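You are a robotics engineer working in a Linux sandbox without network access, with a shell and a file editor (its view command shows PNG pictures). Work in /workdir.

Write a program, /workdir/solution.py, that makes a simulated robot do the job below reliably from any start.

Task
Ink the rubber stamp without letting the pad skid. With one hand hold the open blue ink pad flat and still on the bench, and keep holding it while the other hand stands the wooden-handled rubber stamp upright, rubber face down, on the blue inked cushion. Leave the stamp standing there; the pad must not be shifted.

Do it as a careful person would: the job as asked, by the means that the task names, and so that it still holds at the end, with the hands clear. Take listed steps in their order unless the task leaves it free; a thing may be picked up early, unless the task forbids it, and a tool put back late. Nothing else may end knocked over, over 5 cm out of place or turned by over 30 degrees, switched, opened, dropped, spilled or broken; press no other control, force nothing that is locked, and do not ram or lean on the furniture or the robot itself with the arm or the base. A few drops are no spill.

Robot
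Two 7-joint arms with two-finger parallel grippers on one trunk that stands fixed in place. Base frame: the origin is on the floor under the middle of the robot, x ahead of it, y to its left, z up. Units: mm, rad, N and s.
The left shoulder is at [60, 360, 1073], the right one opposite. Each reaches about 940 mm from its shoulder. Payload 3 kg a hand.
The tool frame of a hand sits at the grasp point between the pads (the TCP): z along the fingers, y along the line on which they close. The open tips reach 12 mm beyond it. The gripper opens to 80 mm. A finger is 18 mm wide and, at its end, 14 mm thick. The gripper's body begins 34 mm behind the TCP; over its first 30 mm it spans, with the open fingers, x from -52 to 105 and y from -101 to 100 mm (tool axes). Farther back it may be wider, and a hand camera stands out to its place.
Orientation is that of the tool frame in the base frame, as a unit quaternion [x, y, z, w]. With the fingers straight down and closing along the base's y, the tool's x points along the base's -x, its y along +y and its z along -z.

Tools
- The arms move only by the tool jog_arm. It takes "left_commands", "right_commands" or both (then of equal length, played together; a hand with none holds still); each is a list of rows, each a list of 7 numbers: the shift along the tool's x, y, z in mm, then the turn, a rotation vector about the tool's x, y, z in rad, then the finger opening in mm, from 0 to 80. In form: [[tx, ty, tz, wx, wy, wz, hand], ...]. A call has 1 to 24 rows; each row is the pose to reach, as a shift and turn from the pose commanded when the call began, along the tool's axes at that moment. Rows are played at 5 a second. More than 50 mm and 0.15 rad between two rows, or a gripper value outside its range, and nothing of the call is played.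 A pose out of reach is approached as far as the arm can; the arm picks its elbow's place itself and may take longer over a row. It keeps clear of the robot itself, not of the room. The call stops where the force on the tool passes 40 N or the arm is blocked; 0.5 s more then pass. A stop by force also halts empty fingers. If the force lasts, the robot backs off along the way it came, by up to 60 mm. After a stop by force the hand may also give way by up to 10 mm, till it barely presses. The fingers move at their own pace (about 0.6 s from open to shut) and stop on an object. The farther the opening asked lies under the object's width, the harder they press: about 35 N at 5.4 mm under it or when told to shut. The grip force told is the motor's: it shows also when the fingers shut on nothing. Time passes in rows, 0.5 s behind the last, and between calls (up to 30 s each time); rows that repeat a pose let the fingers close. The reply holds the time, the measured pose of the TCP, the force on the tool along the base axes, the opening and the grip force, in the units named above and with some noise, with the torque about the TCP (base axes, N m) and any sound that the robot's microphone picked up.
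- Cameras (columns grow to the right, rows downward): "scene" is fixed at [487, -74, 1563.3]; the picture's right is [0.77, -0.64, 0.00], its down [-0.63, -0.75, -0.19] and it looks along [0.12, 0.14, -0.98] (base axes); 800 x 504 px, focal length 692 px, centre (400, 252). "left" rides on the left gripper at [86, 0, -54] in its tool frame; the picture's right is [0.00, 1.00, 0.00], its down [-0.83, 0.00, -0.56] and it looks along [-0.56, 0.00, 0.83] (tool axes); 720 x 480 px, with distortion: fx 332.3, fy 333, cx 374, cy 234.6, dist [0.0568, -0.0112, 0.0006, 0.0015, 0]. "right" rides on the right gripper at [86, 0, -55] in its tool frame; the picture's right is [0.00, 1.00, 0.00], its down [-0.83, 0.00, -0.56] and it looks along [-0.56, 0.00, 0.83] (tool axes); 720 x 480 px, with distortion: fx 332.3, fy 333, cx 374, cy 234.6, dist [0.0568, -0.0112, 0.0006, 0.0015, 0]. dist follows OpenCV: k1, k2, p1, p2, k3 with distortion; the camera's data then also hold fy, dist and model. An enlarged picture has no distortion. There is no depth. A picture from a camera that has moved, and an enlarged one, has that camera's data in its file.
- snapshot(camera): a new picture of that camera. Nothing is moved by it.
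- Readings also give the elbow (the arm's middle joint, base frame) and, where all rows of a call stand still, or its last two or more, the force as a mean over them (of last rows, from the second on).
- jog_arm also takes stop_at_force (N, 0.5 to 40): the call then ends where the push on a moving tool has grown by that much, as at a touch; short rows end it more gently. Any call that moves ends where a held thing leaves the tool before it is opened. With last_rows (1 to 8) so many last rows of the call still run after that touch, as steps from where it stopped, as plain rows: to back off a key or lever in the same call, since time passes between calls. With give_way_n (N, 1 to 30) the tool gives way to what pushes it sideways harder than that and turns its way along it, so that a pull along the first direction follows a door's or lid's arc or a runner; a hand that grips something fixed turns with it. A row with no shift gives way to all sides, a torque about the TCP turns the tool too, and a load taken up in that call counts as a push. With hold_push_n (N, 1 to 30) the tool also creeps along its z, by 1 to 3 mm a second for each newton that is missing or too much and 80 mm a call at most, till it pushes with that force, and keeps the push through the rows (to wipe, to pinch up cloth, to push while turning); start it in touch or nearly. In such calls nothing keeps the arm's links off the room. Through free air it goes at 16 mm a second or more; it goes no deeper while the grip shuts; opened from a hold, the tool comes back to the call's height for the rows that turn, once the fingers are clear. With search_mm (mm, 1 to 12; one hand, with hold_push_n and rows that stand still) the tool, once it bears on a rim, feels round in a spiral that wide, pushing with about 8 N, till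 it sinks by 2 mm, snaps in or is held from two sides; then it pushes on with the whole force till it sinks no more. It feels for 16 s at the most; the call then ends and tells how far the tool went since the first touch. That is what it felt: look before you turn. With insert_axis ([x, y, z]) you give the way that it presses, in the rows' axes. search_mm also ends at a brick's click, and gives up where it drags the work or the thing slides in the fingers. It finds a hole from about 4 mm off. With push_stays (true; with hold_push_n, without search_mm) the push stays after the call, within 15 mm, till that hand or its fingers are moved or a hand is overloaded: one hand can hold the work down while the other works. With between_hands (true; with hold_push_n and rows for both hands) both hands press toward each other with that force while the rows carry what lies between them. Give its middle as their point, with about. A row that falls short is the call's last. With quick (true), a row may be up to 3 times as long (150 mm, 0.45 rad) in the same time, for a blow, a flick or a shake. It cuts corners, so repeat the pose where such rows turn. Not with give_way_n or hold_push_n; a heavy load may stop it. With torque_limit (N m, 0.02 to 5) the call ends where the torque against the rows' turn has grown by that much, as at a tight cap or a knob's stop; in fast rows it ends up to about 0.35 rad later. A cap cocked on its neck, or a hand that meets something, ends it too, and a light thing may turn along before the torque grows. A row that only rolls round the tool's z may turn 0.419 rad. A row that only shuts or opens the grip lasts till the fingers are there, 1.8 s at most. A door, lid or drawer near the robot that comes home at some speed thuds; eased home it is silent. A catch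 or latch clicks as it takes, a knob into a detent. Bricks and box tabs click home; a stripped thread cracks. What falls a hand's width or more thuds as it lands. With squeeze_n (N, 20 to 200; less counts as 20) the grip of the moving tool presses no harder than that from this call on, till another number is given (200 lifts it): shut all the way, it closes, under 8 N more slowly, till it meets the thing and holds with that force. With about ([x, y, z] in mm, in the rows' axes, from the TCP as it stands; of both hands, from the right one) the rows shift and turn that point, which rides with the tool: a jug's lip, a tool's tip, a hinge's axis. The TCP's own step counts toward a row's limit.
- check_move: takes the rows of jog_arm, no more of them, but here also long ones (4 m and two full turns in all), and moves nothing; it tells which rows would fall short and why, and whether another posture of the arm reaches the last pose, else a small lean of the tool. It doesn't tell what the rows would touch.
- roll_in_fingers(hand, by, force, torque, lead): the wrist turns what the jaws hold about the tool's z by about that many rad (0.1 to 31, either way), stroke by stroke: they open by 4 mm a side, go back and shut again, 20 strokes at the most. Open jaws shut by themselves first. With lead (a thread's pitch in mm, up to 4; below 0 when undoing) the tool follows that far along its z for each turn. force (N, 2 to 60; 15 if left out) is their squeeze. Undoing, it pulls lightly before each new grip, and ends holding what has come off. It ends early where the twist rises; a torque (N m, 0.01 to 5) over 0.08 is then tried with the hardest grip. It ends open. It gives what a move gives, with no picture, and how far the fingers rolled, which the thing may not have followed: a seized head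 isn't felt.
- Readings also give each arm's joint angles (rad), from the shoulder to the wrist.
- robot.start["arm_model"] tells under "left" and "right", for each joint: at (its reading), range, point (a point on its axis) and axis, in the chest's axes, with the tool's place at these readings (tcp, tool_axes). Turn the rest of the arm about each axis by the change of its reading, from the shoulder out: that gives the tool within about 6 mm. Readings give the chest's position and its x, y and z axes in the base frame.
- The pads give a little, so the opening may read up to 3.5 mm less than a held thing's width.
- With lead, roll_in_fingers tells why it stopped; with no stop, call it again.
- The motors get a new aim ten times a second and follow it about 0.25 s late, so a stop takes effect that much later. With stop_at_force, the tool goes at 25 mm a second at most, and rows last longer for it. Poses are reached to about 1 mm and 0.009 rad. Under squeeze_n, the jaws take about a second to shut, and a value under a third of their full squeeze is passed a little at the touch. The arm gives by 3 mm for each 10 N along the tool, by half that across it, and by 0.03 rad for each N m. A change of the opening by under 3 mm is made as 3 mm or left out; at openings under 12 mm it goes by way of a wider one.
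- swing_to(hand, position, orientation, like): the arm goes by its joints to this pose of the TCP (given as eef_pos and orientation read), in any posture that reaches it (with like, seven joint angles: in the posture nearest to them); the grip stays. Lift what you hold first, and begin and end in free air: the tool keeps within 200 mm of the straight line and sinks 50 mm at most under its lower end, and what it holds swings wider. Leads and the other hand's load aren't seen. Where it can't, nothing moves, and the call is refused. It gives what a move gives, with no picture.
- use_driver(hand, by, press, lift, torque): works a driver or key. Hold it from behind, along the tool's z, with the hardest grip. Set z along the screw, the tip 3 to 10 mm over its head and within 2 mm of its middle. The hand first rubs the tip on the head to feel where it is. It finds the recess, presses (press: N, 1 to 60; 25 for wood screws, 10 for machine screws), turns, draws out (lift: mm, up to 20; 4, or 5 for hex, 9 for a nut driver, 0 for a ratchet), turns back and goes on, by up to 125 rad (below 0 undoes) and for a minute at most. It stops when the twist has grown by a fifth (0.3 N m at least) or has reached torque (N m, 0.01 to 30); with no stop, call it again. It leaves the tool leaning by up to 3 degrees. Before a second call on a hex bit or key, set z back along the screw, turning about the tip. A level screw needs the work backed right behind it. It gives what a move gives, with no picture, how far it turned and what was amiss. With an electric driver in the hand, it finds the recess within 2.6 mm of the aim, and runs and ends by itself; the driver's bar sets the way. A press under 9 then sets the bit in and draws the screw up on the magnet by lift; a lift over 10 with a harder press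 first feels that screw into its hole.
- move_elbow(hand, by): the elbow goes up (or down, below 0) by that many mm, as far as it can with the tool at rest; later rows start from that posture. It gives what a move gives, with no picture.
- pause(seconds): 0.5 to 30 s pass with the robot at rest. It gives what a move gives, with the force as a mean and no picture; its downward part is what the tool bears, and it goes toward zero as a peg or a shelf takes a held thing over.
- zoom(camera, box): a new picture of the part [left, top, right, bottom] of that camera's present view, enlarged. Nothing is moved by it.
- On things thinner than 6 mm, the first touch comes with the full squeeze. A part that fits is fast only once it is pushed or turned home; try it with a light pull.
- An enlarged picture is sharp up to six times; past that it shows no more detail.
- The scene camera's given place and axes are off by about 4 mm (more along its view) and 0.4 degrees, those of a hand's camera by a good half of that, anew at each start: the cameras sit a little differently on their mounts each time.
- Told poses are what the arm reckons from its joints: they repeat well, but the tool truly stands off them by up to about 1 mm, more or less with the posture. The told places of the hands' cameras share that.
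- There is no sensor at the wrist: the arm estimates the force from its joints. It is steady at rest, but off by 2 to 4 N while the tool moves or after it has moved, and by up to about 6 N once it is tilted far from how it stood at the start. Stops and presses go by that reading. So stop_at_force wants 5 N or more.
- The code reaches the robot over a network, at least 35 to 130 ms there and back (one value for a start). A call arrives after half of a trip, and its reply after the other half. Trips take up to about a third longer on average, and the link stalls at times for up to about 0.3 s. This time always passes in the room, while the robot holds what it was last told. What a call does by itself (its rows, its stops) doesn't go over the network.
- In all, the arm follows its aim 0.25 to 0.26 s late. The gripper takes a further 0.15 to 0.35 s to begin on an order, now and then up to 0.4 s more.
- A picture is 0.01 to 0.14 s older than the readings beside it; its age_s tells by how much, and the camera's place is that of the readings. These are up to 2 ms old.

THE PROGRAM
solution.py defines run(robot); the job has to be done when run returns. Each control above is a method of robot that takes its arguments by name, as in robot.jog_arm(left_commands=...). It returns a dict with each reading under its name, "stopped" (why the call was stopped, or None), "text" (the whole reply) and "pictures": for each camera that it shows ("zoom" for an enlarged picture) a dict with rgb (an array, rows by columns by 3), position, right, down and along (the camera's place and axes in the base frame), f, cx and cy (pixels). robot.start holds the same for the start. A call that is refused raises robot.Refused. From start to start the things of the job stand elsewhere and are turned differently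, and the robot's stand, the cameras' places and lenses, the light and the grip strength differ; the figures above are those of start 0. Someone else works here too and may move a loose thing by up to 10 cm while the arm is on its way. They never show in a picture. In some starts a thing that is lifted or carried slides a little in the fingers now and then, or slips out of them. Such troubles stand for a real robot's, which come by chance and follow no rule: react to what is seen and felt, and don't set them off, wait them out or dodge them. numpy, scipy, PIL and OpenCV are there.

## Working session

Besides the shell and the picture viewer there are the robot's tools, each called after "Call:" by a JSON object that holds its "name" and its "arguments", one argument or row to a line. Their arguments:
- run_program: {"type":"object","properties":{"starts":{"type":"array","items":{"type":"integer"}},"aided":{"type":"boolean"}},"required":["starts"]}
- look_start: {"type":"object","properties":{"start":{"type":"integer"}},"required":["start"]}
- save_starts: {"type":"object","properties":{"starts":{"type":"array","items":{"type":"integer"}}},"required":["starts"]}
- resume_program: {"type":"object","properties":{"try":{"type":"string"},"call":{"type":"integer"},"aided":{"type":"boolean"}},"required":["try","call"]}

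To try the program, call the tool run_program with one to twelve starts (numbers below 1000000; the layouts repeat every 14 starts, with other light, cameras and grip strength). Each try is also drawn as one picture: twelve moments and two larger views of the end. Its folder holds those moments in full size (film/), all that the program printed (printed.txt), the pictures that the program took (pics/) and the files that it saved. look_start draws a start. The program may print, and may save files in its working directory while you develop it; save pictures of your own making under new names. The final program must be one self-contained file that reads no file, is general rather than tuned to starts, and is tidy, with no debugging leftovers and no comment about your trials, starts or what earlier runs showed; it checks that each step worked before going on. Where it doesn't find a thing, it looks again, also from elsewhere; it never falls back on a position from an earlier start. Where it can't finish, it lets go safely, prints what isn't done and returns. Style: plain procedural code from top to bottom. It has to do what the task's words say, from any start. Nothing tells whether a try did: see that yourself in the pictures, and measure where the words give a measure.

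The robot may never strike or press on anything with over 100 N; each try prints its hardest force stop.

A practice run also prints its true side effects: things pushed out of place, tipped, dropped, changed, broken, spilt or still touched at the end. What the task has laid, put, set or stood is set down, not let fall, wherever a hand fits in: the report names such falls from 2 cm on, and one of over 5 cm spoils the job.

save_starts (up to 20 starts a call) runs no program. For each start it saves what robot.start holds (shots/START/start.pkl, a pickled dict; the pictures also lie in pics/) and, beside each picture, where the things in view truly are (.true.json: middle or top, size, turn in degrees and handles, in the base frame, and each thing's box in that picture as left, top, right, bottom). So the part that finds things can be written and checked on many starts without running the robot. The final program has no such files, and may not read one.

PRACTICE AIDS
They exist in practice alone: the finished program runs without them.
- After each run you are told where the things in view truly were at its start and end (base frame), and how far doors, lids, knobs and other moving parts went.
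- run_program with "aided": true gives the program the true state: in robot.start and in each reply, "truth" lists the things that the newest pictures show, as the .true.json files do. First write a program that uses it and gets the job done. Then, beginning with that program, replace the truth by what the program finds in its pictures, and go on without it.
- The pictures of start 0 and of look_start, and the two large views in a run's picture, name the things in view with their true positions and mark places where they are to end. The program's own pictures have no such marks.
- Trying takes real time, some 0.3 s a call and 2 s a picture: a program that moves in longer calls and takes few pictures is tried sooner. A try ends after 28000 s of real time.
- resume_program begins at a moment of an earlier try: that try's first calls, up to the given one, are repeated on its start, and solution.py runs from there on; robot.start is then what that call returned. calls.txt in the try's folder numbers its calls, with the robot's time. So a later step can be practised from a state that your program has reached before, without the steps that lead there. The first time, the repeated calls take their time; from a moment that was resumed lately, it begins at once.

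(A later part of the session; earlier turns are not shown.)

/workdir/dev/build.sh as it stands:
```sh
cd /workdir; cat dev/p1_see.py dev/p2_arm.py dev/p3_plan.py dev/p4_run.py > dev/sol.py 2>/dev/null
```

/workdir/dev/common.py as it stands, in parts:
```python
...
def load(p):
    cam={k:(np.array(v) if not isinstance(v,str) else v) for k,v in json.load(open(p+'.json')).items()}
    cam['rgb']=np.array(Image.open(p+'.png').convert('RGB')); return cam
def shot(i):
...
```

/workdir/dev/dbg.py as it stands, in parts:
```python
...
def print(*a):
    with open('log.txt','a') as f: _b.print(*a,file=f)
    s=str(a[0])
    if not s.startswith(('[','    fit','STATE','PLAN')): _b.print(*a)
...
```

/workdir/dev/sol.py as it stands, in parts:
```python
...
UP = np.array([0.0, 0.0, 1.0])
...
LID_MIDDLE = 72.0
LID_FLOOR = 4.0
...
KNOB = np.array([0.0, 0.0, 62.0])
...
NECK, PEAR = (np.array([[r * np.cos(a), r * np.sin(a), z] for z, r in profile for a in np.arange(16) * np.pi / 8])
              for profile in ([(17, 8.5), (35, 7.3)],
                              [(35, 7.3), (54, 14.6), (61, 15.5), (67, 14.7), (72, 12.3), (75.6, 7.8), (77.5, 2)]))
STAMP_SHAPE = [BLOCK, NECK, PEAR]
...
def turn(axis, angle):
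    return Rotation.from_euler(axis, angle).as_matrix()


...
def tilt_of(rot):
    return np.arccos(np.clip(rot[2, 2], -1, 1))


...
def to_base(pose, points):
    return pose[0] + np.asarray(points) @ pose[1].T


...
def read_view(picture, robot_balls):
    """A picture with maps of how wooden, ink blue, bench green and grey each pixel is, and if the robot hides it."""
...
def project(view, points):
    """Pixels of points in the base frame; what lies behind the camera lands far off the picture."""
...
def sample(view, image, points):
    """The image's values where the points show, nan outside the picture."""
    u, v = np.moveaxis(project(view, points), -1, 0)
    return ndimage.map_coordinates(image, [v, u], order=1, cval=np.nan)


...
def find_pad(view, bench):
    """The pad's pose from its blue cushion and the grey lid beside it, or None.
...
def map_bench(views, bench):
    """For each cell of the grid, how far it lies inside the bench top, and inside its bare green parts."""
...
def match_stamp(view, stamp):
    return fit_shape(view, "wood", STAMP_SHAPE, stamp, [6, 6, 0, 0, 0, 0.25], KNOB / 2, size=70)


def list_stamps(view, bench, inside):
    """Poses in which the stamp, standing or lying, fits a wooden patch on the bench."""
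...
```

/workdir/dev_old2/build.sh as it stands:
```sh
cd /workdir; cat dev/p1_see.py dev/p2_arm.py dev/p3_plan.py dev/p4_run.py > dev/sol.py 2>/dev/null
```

```bash
cd /workdir; cat dev/common.py; cat dev/t_see.py; cat dev/mont.py; ls runs; ls runs/012_start39/pics | tail -40; ls runs/012_start32/pics | tail -40; cat runs/012_start39/log.txt | cut -c1-220 | head -120
```

```text
import sys,pickle,json,time; sys.path.insert(0,'/workdir/dev')
from sol import *
from PIL import Image
def load(p):
    cam={k:(np.array(v) if not isinstance(v,str) else v) for k,v in json.load(open(p+'.json')).items()}
    cam['rgb']=np.array(Image.open(p+'.png').convert('RGB')); return cam
def shot(i):
    s=pickle.load(open(f'/workdir/shots/{i}/start.pkl','rb'))
    arms={h:read_arm(s,h) for h in HANDS}
    balls=np.vstack([arm_balls(arms[h],np.array([s[h+'_joint angles']]),80)[0] for h in HANDS])
    views=[read_view(s['pictures'][c],balls) for c in ('scene','left','right')]
    t=json.load(open(f'/workdir/shots/{i}/pics/000_scene.true.json'))['things']
    top=[a for a in t if a['name']=='ink pad' and 'top' in a][0]; st=[a for a in t if a['name']=='rubber stamp'][0]
    return s,arms,views,top,st
from common import *
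for i in range(int(sys.argv[1]),int(sys.argv[2])):
    s,arms,views,top,st=shot(i); t0=time.time()
    line=f'{i:2d}'
    pads=[find_pad(v,None) for v in views]
    for c,p in zip('slr',pads):
        line+=f' |{c[0]} '+('pad -' if p is None else 'pad %s %.0f'%((p[0]+14*UP-top['top']).round().astype(int), (np.degrees(yaw_of(p[1]))-top['yaw']+180)%360-180))
    b=np.median([p[0][2] for p in pads if p is not None])
    inside,bare=map_bench(views,b); line+=' bench %.0f edge %d'%(b,GRID_X[np.argmax(inside[:,150]>0)])
    q=find_stamp(views,b,inside)
    line+=' st -' if q is None else ' st %s %.0f t%.0f'%((q[0]+39*UP-st['centre']).round().astype(int)[:2], (np.degrees(yaw_of(q[1]))-st['yaw']+90)%180-90,np.degrees(tilt_of(q[1])))
    print(line,'%.1fs'%(time.time()-t0))
import sys,glob
from PIL import Image, ImageDraw
fs=sys.argv[2:]; n=len(fs); c=int(sys.argv[1]); w=1440//c; h=w*2//3
M=Image.new('RGB',(w*c,h*((n+c-1)//c)))
for k,f in enumerate(fs):
    im=Image.open(f).convert('RGB').resize((w,h),Image.LANCZOS); ImageDraw.Draw(im).text((3,3),f.replace('runs/',''),fill=(255,255,0),font_size=13); M.paste(im,((k%c)*w,(k//c)*h))
M.save('/workdir/pics/a.png')
002_start4
003_start4
006_start9
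007_start0
007_start9
008_start0
008_start9
009_start1
009_start10
009_start11
009_start12
009_start13
009_start2
009_start3
009_start4
009_start5
009_start6
009_start7
009_start8
010_start14
010_start15
010_start16
010_start17
010_start18
010_start19
010_start20
010_start21
010_start22
010_start23
010_start24
010_start25
011_start22
012_start28
012_start29
012_start30
012_start31
012_start32
012_start33
012_start34
012_start35
012_start36
012_start37
012_start38
012_start39
111_left.json
111_left.png
112_right.json
112_right.png
115_scene.json
115_scene.png
116_left.json
116_left.png
117_right.json
117_right.png
120_left.json
120_left.png
121_right.json
121_right.png
125_left.json
125_left.png
126_right.json
126_right.png
129_left.json
129_left.png
130_right.json
130_right.png
134_scene.json
134_scene.png
135_left.json
135_left.png
136_right.json
136_right.png
139_left.json
139_left.png
140_right.json
140_right.png
143_left.json
143_left.png
145_right.json
145_right.png
148_left.json
148_left.png
149_right.json
149_right.png
117_left.json
117_left.png
118_right.json
118_right.png
122_scene.json
122_scene.png
123_left.json
123_left.png
124_right.json
124_right.png
127_left.json
127_left.png
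128_right.json
128_right.png
132_left.json
132_left.png
133_right.json
133_right.png
137_left.json
137_left.png
138_right.json
138_right.png
141_scene.json
141_scene.png
142_left.json
142_left.png
143_right.json
143_right.png
146_left.json
146_left.png
147_right.json
147_right.png
151_left.json
151_left.png
152_right.json
152_right.png
155_left.json
155_left.png
156_right.json
156_right.png
    fit01  blue [ 683.4 -111.3  715.2] yaw 103 tilt 0.0 c 0.92 moved [-0.   0.5  1.7] sight 0.94 err [ 2.4 -2.3 -4.8] yaw -1.0
    fit02  blue [ 680.  -106.3  718.2] yaw 104 tilt 0.0 c 0.93 moved [-0.1  0.1  0. ] sight 0.59 err [-1.   2.7 -1.8] yaw -0.5
    fit03  blue [ 681.  -108.5  718.8] yaw 104 tilt 0.0 c 0.95 moved [-0.9 -0.4  1.2] sight 0.80 err [-0.   0.5 -1.2] yaw -0.3
[1] check: every row is in reach
STATE pad [ 683. -111.  717.] 103 stamp [740. 349. 717.] tilt 0 carrier None
PLAN left cost 47 pick [-7. 20.  0.] set [-122.   20.    0.] hold [28. 15.  0.] [-34.  89.  17.] goal [ 0.  0. 14.] aside [  0. 120.   0.] bench 717.0
[2] 14.0 r n9 [430.2, -449.9, 1049.7] F[1.1, -0.2, 0.9] w80.0 g0.1    
[3] 16.9 l n11 [724.5, 351.2, 838.0] F[0.3, -1.4, -0.2] w80.0 g0.1    
    fit04 left wood [739.7 348.5 717.9] yaw 42 tilt 0.0 c 0.76 moved [-0.5 -0.9  0.9] err [ 0.7  0.5 -2.1] yaw -0 true tilt 0
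[5] 20.2 l n7 [737.7, 348.4, 778.9] F[-0.3, -1.6, 1.0] w80.0 g0.1 {'stop_at_force': 9}   
    fit05 left wood [740.  348.7 718. ] yaw 42 tilt 0.0 c 0.72 moved [0.2 0.2 0.1] err [ 1.   0.7 -2. ] yaw -0 true tilt 0
[7] 21.2 l n1 [738.9, 348.8, 779.0] F[0.3, -0.6, 0.5] w80.0 g0.0 {'stop_at_force': 9}   
[8] 23.0 l n3 [738.9, 349.2, 779.1] F[0.0, -0.7, -0.3] w30.4 g21.8    
[9] 24.4 l n4 [738.7, 349.1, 808.4] F[-0.2, -0.8, -2.7] w30.4 g22.1    
[10] 29.8 l n24 [694.3, 70.6, 808.8] F[-2.1, 0.2, 1.7] w30.4 g22.0    
[11] 30.8 l n2 [693.1, 71.1, 808.6] F[-2.9, 0.5, 2.0] w30.4 g22.0    
[12] 32.5 l n3 [693.0, 70.9, 808.5] F[-2.6, 0.6, 2.4] w80.0 g0.0    
Setback: test drop
[13] 34.3 l n6 [693.3, 70.1, 933.5] F[-2.6, 0.6, 2.5] w80.0 g0.1    
[14] 39.5 l n23 [431.5, 450.9, 1050.8] F[-0.7, 0.5, -0.6] w80.0 g0.0    
    fit06 scene blue [ 683.4 -109.8  718.9] yaw 103 tilt 0.0 c 0.92 moved [0.  0.3 0.9] sight 0.94 err [ 2.4 -0.8 -1.1] yaw -0.6
    fit07 left blue [683.8 -73.4 726.1] yaw 149 tilt 0.0 c 0.42 moved [-3.4 -3.9  8.2] sight 0.37 err [ 2.8 35.6  6.1] yaw 44.6
    fit08 right blue [ 681.5 -107.9  718.4] yaw 104 tilt 0.0 c 0.94 moved [-0.3 -0.4  0.4] sight 0.61 err [ 0.5  1.1 -1.6] yaw -0.2
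STATE pad [ 683. -110.  718.] 103 stamp [675.  48. 734.] tilt 90 carrier None
PLAN restand left cost 91 pick [-153.   22.    0.] set [ 60. -68.   0.] at [630. 120. 718.]
[18] 60.1 l n24 [706.7, 104.8, 875.9] F[-0.9, 0.4, 2.3] w80.0 g0.2    
[19] 61.6 l n4 [742.6, 81.3, 796.4] F[-2.2, 1.4, -0.2] w80.0 g0.0    
    fit09 left wood [674.4  49.1 735.2] yaw 117 tilt 90.0 c 0.92 moved [-1.   1.5  1.3] err [ 0.1 -1.1 -0.8] yaw 0 true tilt 89
[21] 65.1 l n7 [727.2, 76.6, 738.0] F[-1.9, 1.6, -0.5] w80.0 g0.1 {'stop_at_force': 9}   
    fit10 left wood [675.4  49.9 734. ] yaw 117 tilt 90.0 c 0.90 moved [ 1.   0.8 -1.2] err [ 1.  -0.2 -2. ] yaw 0 true tilt 89
[23] 66.1 l n1 [727.6, 77.0, 736.3] F[-2.3, 1.3, 0.1] w80.0 g0.1 {'stop_at_force': 9}   
[24] 68.1 l n3 [727.9, 76.8, 736.8] F[-2.3, 1.5, 1.0] w30.1 g21.7    
[25] 69.7 l n5 [727.9, 76.1, 784.2] F[-2.1, -0.7, 0.2] w0.0 g17.3  stopped in row 5 (left hand): the held thing left the tool; the commanded p  
Setback: the stamp isn't between the fingers
[26] 71.5 l n6 [727.8, 76.6, 909.1] F[-1.5, 0.8, 0.0] w0.0 g17.1    
[27] 76.9 l n24 [452.9, 421.4, 1039.0] F[-0.6, -0.3, 1.0] w80.0 g0.1    
[28] 77.9 l n2 [430.7, 450.2, 1049.8] F[-0.3, 1.6, 0.7] w80.0 g0.1    
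    fit11 scene blue [ 683.2 -109.6  720.3] yaw 103 tilt 0.0 c 0.92 moved [-0.2  0.5  2.4] sight 0.94 err [ 2.2 -0.6  0.3] yaw -0.7
    fit12 left blue [681.6 -75.7 725.8] yaw 147 tilt 0.0 c 0.48 moved [-5.2 -4.6  7.9] sight 0.37 err [ 0.6 33.3  5.8] yaw 43.2
    fit13 right blue [ 681.5 -108.   718.4] yaw 104 tilt 0.0 c 0.94 moved [-0.3 -0.2  0.4] sight 0.61 err [ 0.5  1.  -1.6] yaw 0.1
STATE pad [ 683. -110.  718.] 103 stamp [683.  52. 734.] tilt 90 carrier None
PLAN restand left cost 110 pick [-154.   22.    0.] set [ 60. -68.   0.] at [630. 120. 718.]
[32] 97.6 l n24 [713.0, 107.7, 876.0] F[-1.2, 0.1, -0.1] w80.0 g0.1    
[33] 99.2 l n4 [750.1, 85.5, 795.3] F[-2.5, 0.7, 2.4] w80.0 g0.1    
    fit14 left wood [681.4  53.1 734.6] yaw 117 tilt 90.0 c 0.92 moved [-1.4  1.1  0.7] err [-0.8 -1.4 -1.4] yaw 1 true tilt 89
[35] 102.4 l n7 [734.3, 79.1, 737.7] F[-1.7, 1.1, 0.4] w80.0 g0.1 {'stop_at_force': 9}   
    fit15 left wood [683.3  54.6 734. ] yaw 117 tilt 90.0 c 0.90 moved [ 2.   1.5 -0.6] err [ 1.2  0.1 -2. ] yaw 1 true tilt 89
[37] 103.5 l n1 [736.5, 80.8, 737.1] F[-1.5, 0.8, 0.2] w80.0 g0.0 {'stop_at_force': 9}   
[38] 105.3 l n3 [736.6, 81.2, 737.0] F[-1.2, 0.9, -0.4] w30.1 g22.1    
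[39] 106.8 l n5 [736.5, 81.4, 785.1] F[-0.9, 0.5, 1.4] w30.1 g21.9    
[40] 112.5 l n24 [689.2, 99.7, 795.3] F[-0.4, 1.4, -0.4] w0.0 g17.4  stopped in row 24 (left hand): the held thing left the tool; the commanded   
Setback: the stamp isn't between the fingers
[41] 114.3 l n6 [689.0, 99.9, 920.5] F[-0.8, -0.5, -0.4] w0.0 g16.8    
[42] 117.5 l n13 [430.0, 450.3, 1050.4] F[0.1, 0.3, 0.3] w80.0 g0.0    
    fit16 scene blue [ 683.2 -109.4  719.8] yaw 104 tilt 0.0 c 0.92 moved [-0.   0.6  1.8] sight 0.94 err [ 2.2 -0.4 -0.2] yaw -0.4
    fit17 left blue [684.4 -73.3 725.7] yaw 149 tilt 0.0 c 0.42 moved [-2.5 -4.9  7.7] sight 0.37 err [ 3.4 35.7  5.7] yaw 44.8
    fit18 right blue [ 681.8 -107.6  718.1] yaw 104 tilt 0.0 c 0.94 moved [0.1 0.  0.1] sight 0.61 err [ 0.8  1.4 -1.9] yaw 0.1
[46] 122.8 l n7 [519.1, 220.1, 1047.9] F[0.3, 0.1, -1.6] w80.0 g0.0    
[47] 125.6 r n7 [519.8, -220.4, 1050.6] F[0.4, -0.4, 0.2] w80.0 g0.0    
    fit19 scene blue [ 683.2 -109.4  719.8] yaw 104 tilt 0.0 c 0.92 moved [-0.   0.6  1.8] sight 0.94 err [ 2.2 -0.4 -0.2] yaw -0.4
    fit20 left blue [684.4 -73.3 725.7] yaw 149 tilt 0.0 c 0.42 moved [-2.5 -4.9  7.7] sight 0.37 err [ 3.4 35.7  5.7] yaw 44.8
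    fit21 right blue [ 681.8 -107.6  718.1] yaw 104 tilt 0.0 c 0.94 moved [0.1 0.  0.1] sight 0.61 err [ 0.8  1.4 -1.9] yaw 0.1
    fit22 left blue [ 680.2 -107.1  718.3] yaw 104 tilt 0.0 c 0.92 moved [-0.3  0.2  0.4] sight 0.67 err [-0.8  1.9 -1.7] yaw -0.5
    fit23 right blue [ 680.8 -109.2  719.9] yaw 104 tilt 0.0 c 0.93 moved [-1.2 -0.6  1.9] sight 0.81 err [-0.2 -0.2 -0.1] yaw -0.3
[50] 131.8 l n6 [699.9, 258.2, 1049.9] F[-0.9, 1.5, -0.3] w80.0 g0.1    
[51] 134.4 r n6 [699.6, -258.8, 1049.8] F[0.9, -0.7, 1.7] w80.0 g0.1    
    fit24 scene blue [ 683.2 -109.4  719.8] yaw 104 tilt 0.0 c 0.92 moved [-0.   0.6  1.8] sight 0.94 err [ 2.2 -0.4 -0.2] yaw -0.4
    fit25 left blue [684.4 -73.3 725.7] yaw 149 tilt 0.0 c 0.42 moved [-2.5 -4.9  7.7] sight 0.37 err [ 3.4 35.7  5.7] yaw 44.8
    fit26 right blue [ 681.8 -107.6  718.1] yaw 104 tilt 0.0 c 0.94 moved [0.1 0.  0.1] sight 0.61 err [ 0.8  1.4 -1.9] yaw 0.1
    fit27 left blue [ 680.2 -107.1  718.3] yaw 104 tilt 0.0 c 0.92 moved [-0.3  0.2  0.4] sight 0.67 err [-0.8  1.9 -1.7] yaw -0.5
    fit28 right blue [ 680.8 -109.2  719.9] yaw 104 tilt 0.0 c 0.93 moved [-1.2 -0.6  1.9] sight 0.81 err [-0.2 -0.2 -0.1] yaw -0.3
    fit29 left blue [ 680.  -100.8  717.4] yaw 105 tilt 0.0 c 0.85 moved [ 1.2 -1.8 -0.6] sight 0.44 err [-1.   8.2 -2.6] yaw 1.3
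    fit30 right blue [ 680.7 -108.6  718.1] yaw 104 tilt 0.0 c 0.95 moved [ 0.  -0.1  0.1] sight 0.91 err [-0.3  0.4 -1.9] yaw -0.4
[54] 142.3 l n8 [560.0, 331.0, 1050.0] F[-0.8, 0.2, -0.9] w80.0 g0.0    
[55] 145.2 r n8 [561.0, -330.7, 1049.0] F[0.3, -0.5, 1.0] w80.0 g0.0    
    fit31 scene blue [ 683.2 -109.4  719.8] yaw 104 tilt 0.0 c 0.92 moved [-0.   0.6  1.8] sight 0.94 err [ 2.2 -0.4 -0.2] yaw -0.4
    fit32 left blue [684.4 -73.3 725.7] yaw 149 tilt 0.0 c 0.42 moved [-2.5 -4.9  7.7] sight 0.37 err [ 3.4 35.7  5.7] yaw 44.8
    fit33 right blue [ 681.8 -107.6  718.1] yaw 104 tilt 0.0 c 0.94 moved [0.1 0.  0.1] sight 0.61 err [ 0.8  1.4 -1.9] yaw 0.1
    fit34 left blue [ 680.2 -107.1  718.3] yaw 104 tilt 0.0 c 0.92 moved [-0.3  0.2  0.4] sight 0.67 err [-0.8  1.9 -1.7] yaw -0.5
    fit35 right blue [ 680.8 -109.2  719.9] yaw 104 tilt 0.0 c 0.93 moved [-1.2 -0.6  1.9] sight 0.81 err [-0.2 -0.2 -0.1] yaw -0.3
    fit36 left blue [ 680.  -100.8  717.4] yaw 105 tilt 0.0 c 0.85 moved [ 1.2 -1.8 -0.6] sight 0.44 err [-1.   8.2 -2.6] yaw 1.3
    fit37 right blue [ 680.7 -108.6  718.1] yaw 104 tilt 0.0 c 0.95 moved [ 0.  -0.1  0.1] sight 0.91 err [-0.3  0.4 -1.9] yaw -0.4
    fit38 right blue [ 687.  -132.   698.3] yaw 16 tilt 0.0 c 0.59 moved [ -0.3   1.6 -19.6] sight 0.55 err [  6.  -23.  -21.7] yaw -88.2
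[58] 153.2 l n8 [428.7, 449.3, 1049.2] F[-1.2, 1.6, -0.4] w80.0 g0.1    
[59] 155.4 r n8 [430.1, -449.4, 1050.4] F[1.2, 1.0, 2.1] w80.0 g0.0    
Setback: the pad or the stamp isn't to be seen
    fit39 scene blue [ 683.3 -109.7  719. ] yaw 103 tilt 0.0 c 0.92 moved [0.  0.3 1.1] sight 0.94 err [ 2.3 -0.7 -1. ] yaw -0.7
    fit40 left blue [684.3 -74.4 725.4] yaw 149 tilt 0.0 c 0.44 moved [-3.  -4.8  7.4] sight 0.37 err [ 3.3 34.6  5.4] yaw 45.5
    fit41 right blue [ 681.8 -107.7  718.4] yaw 104 tilt 0.0 c 0.94 moved [-0.5 -0.4  0.5] sight 0.61 err [ 0.8  1.3 -1.6] yaw -0.0
[63] 160.7 l n7 [518.7, 220.8, 1050.5] F[-0.2, -1.3, -0.7] w80.0 g0.1    
[64] 163.4 r n7 [519.2, -221.4, 1050.8] F[0.1, 0.6, 1.3] w80.0 g0.0    
    fit42 scene blue [ 683.3 -109.7  719. ] yaw 103 tilt 0.0 c 0.92 moved [0.  0.3 1.1] sight 0.94 err [ 2.3 -0.7 -1. ] yaw -0.7
    fit43 left blue [684.3 -74.4 725.4] yaw 149 tilt 0.0 c 0.44 moved [-3.  -4.8  7.4] sight 0.37 err [ 3.3 34.6  5.4] yaw 45.5
    fit44 right blue [ 681.8 -107.7  718.4] yaw 104 tilt 0.0 c 0.94 moved [-0.5 -0.4  0.5] sight 0.61 err [ 0.8  1.3 -1.6] yaw -0.0
    fit45 left blue [ 680.  -106.2  718.6] yaw 103 tilt 0.0 c 0.92 moved [-0.4  0.5  0.7] sight 0.67 err [-1.   2.8 -1.4] yaw -0.5
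    fit46 right blue [ 680.8 -109.   720.2] yaw 104 tilt 0.0 c 0.93 moved [-1.4 -0.4  2.2] sight 0.80 err [-0.2  0.   0.2] yaw -0.3
[67] 169.7 l n6 [700.4, 258.5, 1050.5] F[-0.2, 1.4, -1.6] w80.0 g0.1    
[68] 172.2 r n6 [699.9, -259.1, 1050.5] F[1.8, 0.0, 3.7] w80.0 g0.1    
    fit47 scene blue [ 683.3 -109.7  719. ] yaw 103 tilt 0.0 c 0.92 moved [0.  0.3 1.1] sight 0.94 err [ 2.3 -0.7 -1. ] yaw -0.7
    fit48 left blue [684.3 -74.4 725.4] yaw 149 tilt 0.0 c 0.44 moved [-3.  -4.8  7.4] sight 0.37 err [ 3.3 34.6  5.4] yaw 45.5
    fit49 right blue [ 681.8 -107.7  718.4] yaw 104 tilt 0.0 c 0.94 moved [-0.5 -0.4  0.5] sight 0.61 err [ 0.8  1.3 -1.6] yaw -0.0
    fit50 left blue [ 680.  -106.2  718.6] yaw 103 tilt 0.0 c 0.92 moved [-0.4  0.5  0.7] sight 0.67 err [-1.   2.8 -1.4] yaw -0.5
    fit51 right blue [ 680.8 -109.   720.2] yaw 104 tilt 0.0 c 0.93 moved [-1.4 -0.4  2.2] sight 0.80 err [-0.2  0.   0.2] yaw -0.3
    fit52 left blue [ 680.3 -101.1  717. ] yaw 106 tilt 0.0 c 0.83 moved [ 1.7 -2.6 -1. ] sight 0.41 err [-0.7  7.9 -3. ] yaw 1.6
    fit53 right blue [ 680.8 -108.7  718.4] yaw 104 tilt 0.0 c 0.95 moved [ 0.  -0.2  0.4] sight 0.91 err [-0.2  0.3 -1.6] yaw -0.3
[71] 179.3 l n8 [559.7, 330.1, 1050.6] F[-1.3, 0.3, 0.6] w80.0 g0.1    
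[72] 181.4 r n8 [560.2, -330.7, 1049.6] F[2.2, 0.0, 2.5] w80.0 g0.0    
    fit54 scene blue [ 683.3 -109.7  719. ] yaw 103 tilt 0.0 c 0.92 moved [0.  0.3 1.1] sight 0.94 err [ 2.3 -0.7 -1. ] yaw -0.7
    fit55 left blue [684.3 -74.4 725.4] yaw 149 tilt 0.0 c 0.44 moved [-3.  -4.8  7.4] sight 0.37 err [ 3.3 34.6  5.4] yaw 45.5
    fit56 right blue [ 681.8 -107.7  718.4] yaw 104 tilt 0.0 c 0.94 moved [-0.5 -0.4  0.5] sight 0.61 err [ 0.8  1.3 -1.6] yaw -0.0
    fit57 left blue [ 680.  -106.2  718.6] yaw 103 tilt 0.0 c 0.92 moved [-0.4  0.5  0.7] sight 0.67 err [-1.   2.8 -1.4] yaw -0.5
    fit58 right blue [ 680.8 -109.   720.2] yaw 104 tilt 0.0 c 0.93 moved [-1.4 -0.4  2.2] sight 0.80 err [-0.2  0.   0.2] yaw -0.3
    fit59 left blue [ 680.3 -101.1  717. ] yaw 106 tilt 0.0 c 0.83 moved [ 1.7 -2.6 -1. ] sight 0.41 err [-0.7  7.9 -3. ] yaw 1.6
    fit60 right blue [ 680.8 -108.7  718.4] yaw 104 tilt 0.0 c 0.95 moved [ 0.  -0.2  0.4] sight 0.91 err [-0.2  0.3 -1.6] yaw -0.3
    fit61 right blue [ 686.8 -130.3  704.4] yaw 17 tilt 0.0 c 0.60 moved [  0.2   2.7 -13.6] sight 0.55 err [  5.8 -21.3 -15.6] yaw -86.7
[75] 189.3 l n8 [428.9, 449.9, 1049.9] F[0.3, 0.2, -0.8] w80.0 g0.1    
[76] 191.5 r n8 [428.8, -449.4, 1049.7] F[0.4, 0.5, 2.3] w80.0 g0.0    
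Setback: the pad or the stamp isn't to be seen
    fit62 scene blue [ 683.3 -109.7  718.9] yaw 103 tilt 0.0 c 0.92 moved [0.  0.3 0.9] sight 0.94 err [ 2.3 -0.7 -1.1] yaw -0.7
    fit63 left blue [684.4 -73.2 726.3] yaw 150 tilt 0.0 c 0.42 moved [-2.9 -4.1  8.4] sight 0.37 err [ 3.4 35.8  6.3] yaw 45.8
```

```bash
cd /workdir; export OMP_NUM_THREADS=1 OPENBLAS_NUM_THREADS=1; sh dev/build.sh; ls runs/012_start39/pics/ | grep -v json | head -40 | tr '\n' ' '; echo; ls runs/012_start32/pics/ | grep -v json | head -30 | tr '\n' ' '; ls runs/012_start39 | grep -v fit; cat runs/012_start39/pics/055_scene.json; head -30 runs/012_start39/calls.txt | cut -c1-200
cat > dev/t10.py <<'E'
from common import *
import sol,glob,os
nob=np.array([[0,0,-5000,1.]])
def go(run,names,bench=719):
    views=[read_view(load(f'/workdir/runs/{run}/pics/{n}'),nob) for n in names]
    inside,bare=map_bench(views[:3],bench)
    ims=[]
    for n,v in zip(names,views):
        res=[]
        ms=sol.match_stamp
        def spy(view,st):
            r=ms(view,st); res.append(r); return r
        sol.match_stamp=spy
        list_stamps(v,bench,inside); sol.match_stamp=ms
        res.sort(key=lambda r:-r[1])
        print(run,n,[(r[0][0].round().tolist(),round(np.degrees(tilt_of(r[0][1]))),round(r[1],2)) for r in res[:3]])
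        if res:
            p=res[0][0]; c=project(v,to_base(p,KNOB/2)).astype(int); h=int(70*v['f']/np.linalg.norm(p[0]-v['position']))
            M=np.array([[120/h,0,120-c[0]*120/h],[0,120/h,120-c[1]*120/h]])
            a=cv2.warpAffine(v['rgb'],M,(240,240)); b=cv2.cvtColor(np.uint8(255*cv2.warpAffine(v['wood'],M,(240,240))),cv2.COLOR_GRAY2RGB)
            for part in STAMP_SHAPE:
                cv2.polylines(b,[cv2.convexHull(np.int32((project(v,to_base(p,part))@M[:,:2].T+M[:,2])*16))],True,(255,0,255),1,cv2.LINE_AA,4)
            ims.append(np.vstack([a,b]))
    return ims
def names(run,lo,n):
    fs=sorted(os.path.basename(f)[:-4] for f in glob.glob(f'/workdir/runs/{run}/pics/*.png'))
    return [f for f in fs if int(f[:3])>=lo][:n]
rows=[]
for run,lo in (('012_start39',55),('012_start32',19)):
    ims=go(run,names(run,lo,7))[:6]
    ims+= [np.zeros_like(ims[0])]*(6-len(ims)); rows.append(np.hstack(ims))
Image.fromarray(np.vstack(rows)).save('/workdir/pics/a.png')
E
python3 dev/t10.py
```

```text
000_left.png 000_right.png 000_scene.png 006_left.png 008_left.png 020_scene.png 021_left.png 022_right.png 026_left.png 028_left.png 038_scene.png 039_left.png 040_right.png 044_left.png 046_left.png 055_scene.png 056_left.png 057_right.png 061_left.png 062_right.png 066_left.png 067_right.png 071_left.png 072_right.png 076_scene.png 077_left.png 078_right.png 081_left.png 082_right.png 086_left.png 087_right.png 091_left.png 092_right.png 096_scene.png 097_left.png 098_right.png 101_left.png 102_right.png 106_left.png 107_right.png 
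000_left.png 000_right.png 000_scene.png 006_right.png 008_right.png 019_scene.png 020_left.png 021_right.png 025_left.png 026_right.png 030_left.png 031_right.png 035_left.png 036_right.png 040_scene.png 041_left.png 042_right.png 046_left.png 047_right.png 051_left.png 052_right.png 056_left.png 057_right.png 061_scene.png 062_left.png 063_right.png 067_left.png 068_right.png 072_left.png 073_right.png calls.txt
film
film.png
log.txt
pics
printed.txt
solution.py
{"position": [641.1, 223.1, 1657.7], "right": [-0.8987, 0.4387, 0.0], "down": [0.4334, 0.8878, -0.1548], "along": [-0.0679, -0.1391, -0.988], "f": 483.5, "cx": 400.0, "cy": 252.0, "age_s": 0.075}1 11.6 s check_move
2 14.0 s jog_arm
3 16.9 s jog_arm
4 17.0 s snapshot
5 20.2 s jog_arm
6 20.3 s snapshot
7 21.2 s jog_arm
8 23.0 s jog_arm
9 24.4 s jog_arm
10 29.8 s jog_arm
11 30.8 s jog_arm
12 32.5 s jog_arm
13 34.3 s jog_arm
14 39.5 s jog_arm
15 39.6 s snapshot
16 39.7 s snapshot
17 39.8 s snapshot
18 60.1 s jog_arm
19 61.6 s jog_arm
20 61.7 s snapshot
21 65.1 s jog_arm
22 65.2 s snapshot
23 66.1 s jog_arm
24 68.1 s jog_arm
25 69.7 s jog_arm
26 71.5 s jog_arm
27 76.9 s jog_arm
28 77.9 s jog_arm
29 77.9 s snapshot
30 78.1 s snapshot
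012_start39 055_scene [([733.0, 29.0, 719.0], 0, 0.66), ([1132.0, 300.0, 719.0], 0, 0.46), ([750.0, 9.0, 735.0], 90, 0.44)]
012_start39 056_left [([702.0, 60.0, 719.0], 0, 0.64), ([1094.0, 704.0, 749.0], 105, 0.53), ([1032.0, 409.0, 735.0], 90, 0.48)]
012_start39 057_right [([749.0, 37.0, 735.0], 90, 0.52), ([1012.0, 198.0, 749.0], 105, 0.5), ([1043.0, 196.0, 735.0], 90, 0.49)]
012_start39 061_left [([699.0, 50.0, 719.0], 0, 0.55), ([725.0, 31.0, 749.0], 105, 0.42), ([1217.0, 497.0, 735.0], 90, 0.41)]
012_start39 062_right [([878.0, 286.0, 735.0], 90, 0.5), ([1184.0, 445.0, 735.0], 90, 0.49), ([753.0, 21.0, 735.0], 90, 0.47)]
012_start39 066_left [([711.0, 72.0, 749.0], 105, 0.58), ([879.0, 409.0, 719.0], 0, 0.45), ([1172.0, 475.0, 735.0], 90, 0.4)]
012_start39 067_right [([735.0, -2.0, 749.0], 105, 0.47), ([980.0, 216.0, 735.0], 90, 0.43), ([756.0, 10.0, 735.0], 90, 0.39)]
012_start32 019_scene [([1146.0, 381.0, 735.0], 90, 0.46), ([1123.0, 328.0, 749.0], 105, 0.44), ([998.0, 73.0, 735.0], 90, 0.44)]
012_start32 020_left [([726.0, -53.0, 735.0], 90, 0.45), ([681.0, -7.0, 749.0], 105, 0.44), ([701.0, 31.0, 749.0], 105, 0.42)]
012_start32 021_right [([717.0, -39.0, 749.0], 105, 0.61), ([1042.0, 193.0, 735.0], 90, 0.53), ([715.0, -5.0, 735.0], 90, 0.51)]
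012_start32 025_left [([1002.0, 42.0, 735.0], 90, 0.57), ([991.0, 68.0, 749.0], 105, 0.49), ([1023.0, 39.0, 719.0], 0, 0.45)]
012_start32 026_right [([737.0, 18.0, 735.0], 90, 0.57), ([716.0, -39.0, 749.0], 105, 0.51), ([1190.0, 444.0, 735.0], 90, 0.43)]
012_start32 030_left [([873.0, 408.0, 719.0], 0, 0.47), ([981.0, 64.0, 749.0], 105, 0.47), ([696.0, 3.0, 749.0], 105, 0.46)]
012_start32 031_right [([737.0, 19.0, 735.0], 90, 0.58), ([994.0, 91.0, 735.0], 90, 0.52), ([978.0, 211.0, 735.0], 90, 0.42)]
```

View /workdir/pics/a.png

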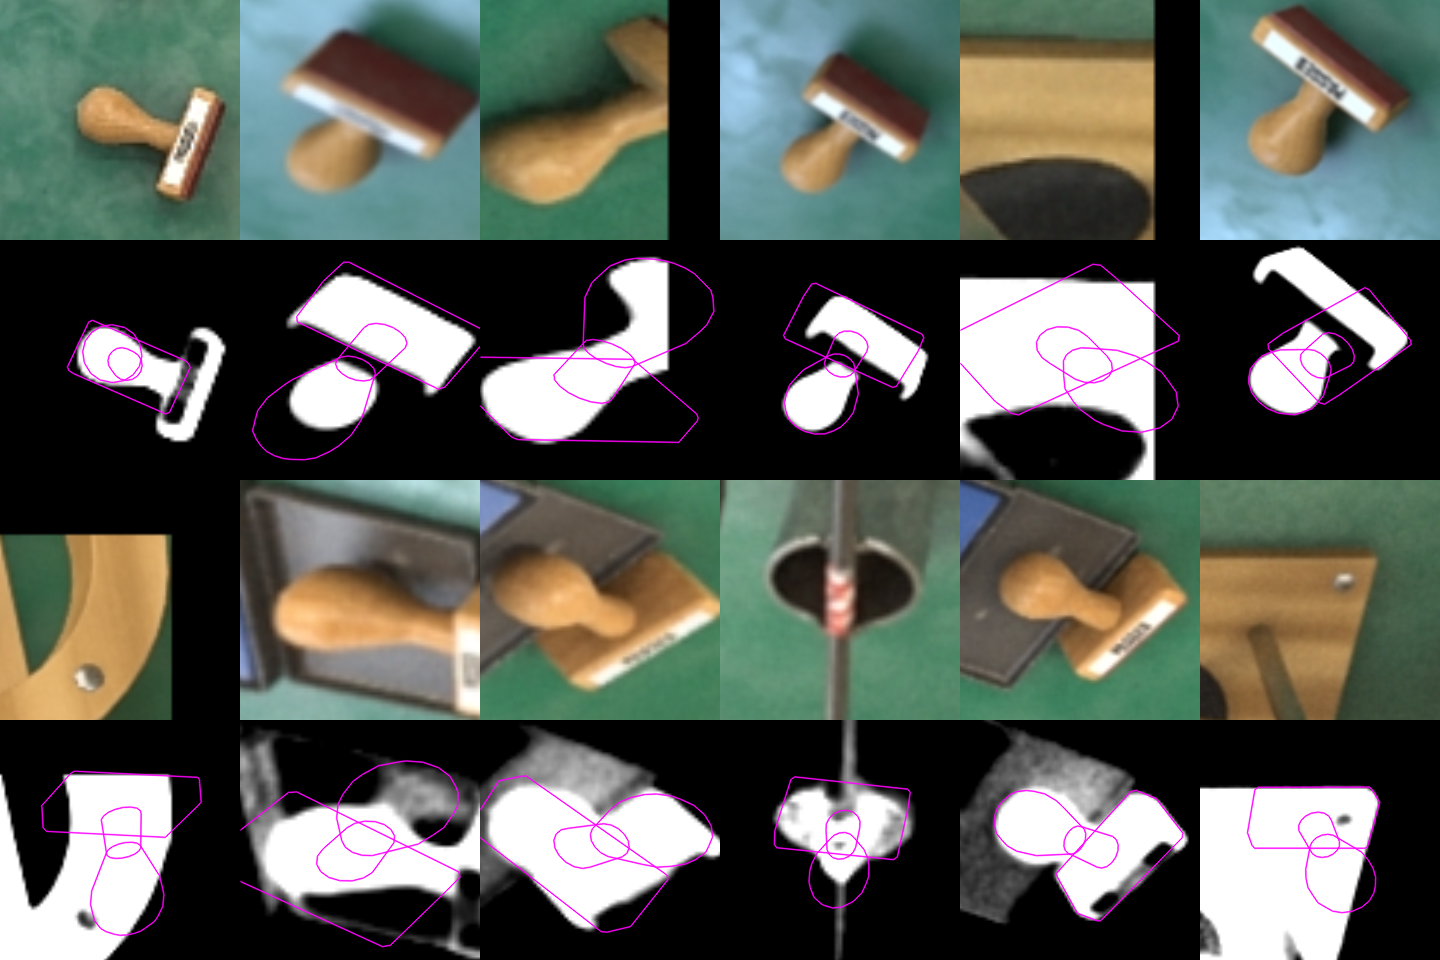

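```bash
cd /workdir; export OMP_NUM_THREADS=1 OPENBLAS_NUM_THREADS=1; cat > dev/t11.py <<'E'
from common import *
W=[];L=[]
for i in range(60):
    s,arms,views,top,st=shot(i)
    pad=[p for p in (find_pad(v,720.) for v in views) if p is not None][0]
    for c,v in zip('slr',views):
        r,g,b=cv2.split(cv2.GaussianBlur(v['rgb'].astype(np.float32),(0,0),0.7)); red=(r-(g+b)/2)/(r+g+b+30)
        pose=(np.array(st['centre'])-39*UP,turn('z',np.radians(st['yaw'])))
        if sample(v,v['clear'],[to_base(pose,KNOB)])[0]>0.9:
            p,k=match_stamp(v,pose)
            if k>0.7:
                m=np.zeros(r.shape,np.uint8)
                for part in (PEAR,NECK): cv2.fillConvexPoly(m,cv2.convexHull(np.int32(project(v,to_base(p,part)))),1)
                m=cv2.erode(m,np.ones((3,3)))>0
                d=cv2.dilate(red,np.ones((5,5)))
                W.append([*np.percentile(red[m],[5,20,50]),*np.percentile(d[m],[5,20])])
        spots=to_base(pad,[[x,LID_MIDDLE+y,LID_FLOOR] for x in range(-40,41,5) for y in range(-20,21,5)])
        if np.all(sample(v,v['clear'],spots)>0.9):
            L.append([np.median(sample(v,red,spots)),np.median(sample(v,cv2.dilate(red,np.ones((5,5))),spots))])
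np.set_printoptions(precision=3,suppress=True)
print(len(W),np.percentile(W,[0,5,20,50,100],axis=0)); print(len(L),np.percentile(L,[0,20,50,80,95,100],axis=0))
E
python3 dev/t11.py
```

```text
132 [[0.052 0.093 0.103 0.092 0.112]
 [0.07  0.118 0.137 0.122 0.14 ]
 [0.091 0.127 0.147 0.131 0.145]
 [0.11  0.14  0.162 0.147 0.162]
 [0.153 0.173 0.195 0.18  0.188]]
141 [[-0.064 -0.061]
 [-0.019 -0.017]
 [ 0.006  0.009]
 [ 0.017  0.021]
 [ 0.028  0.032]
 [ 0.05   0.053]]
```

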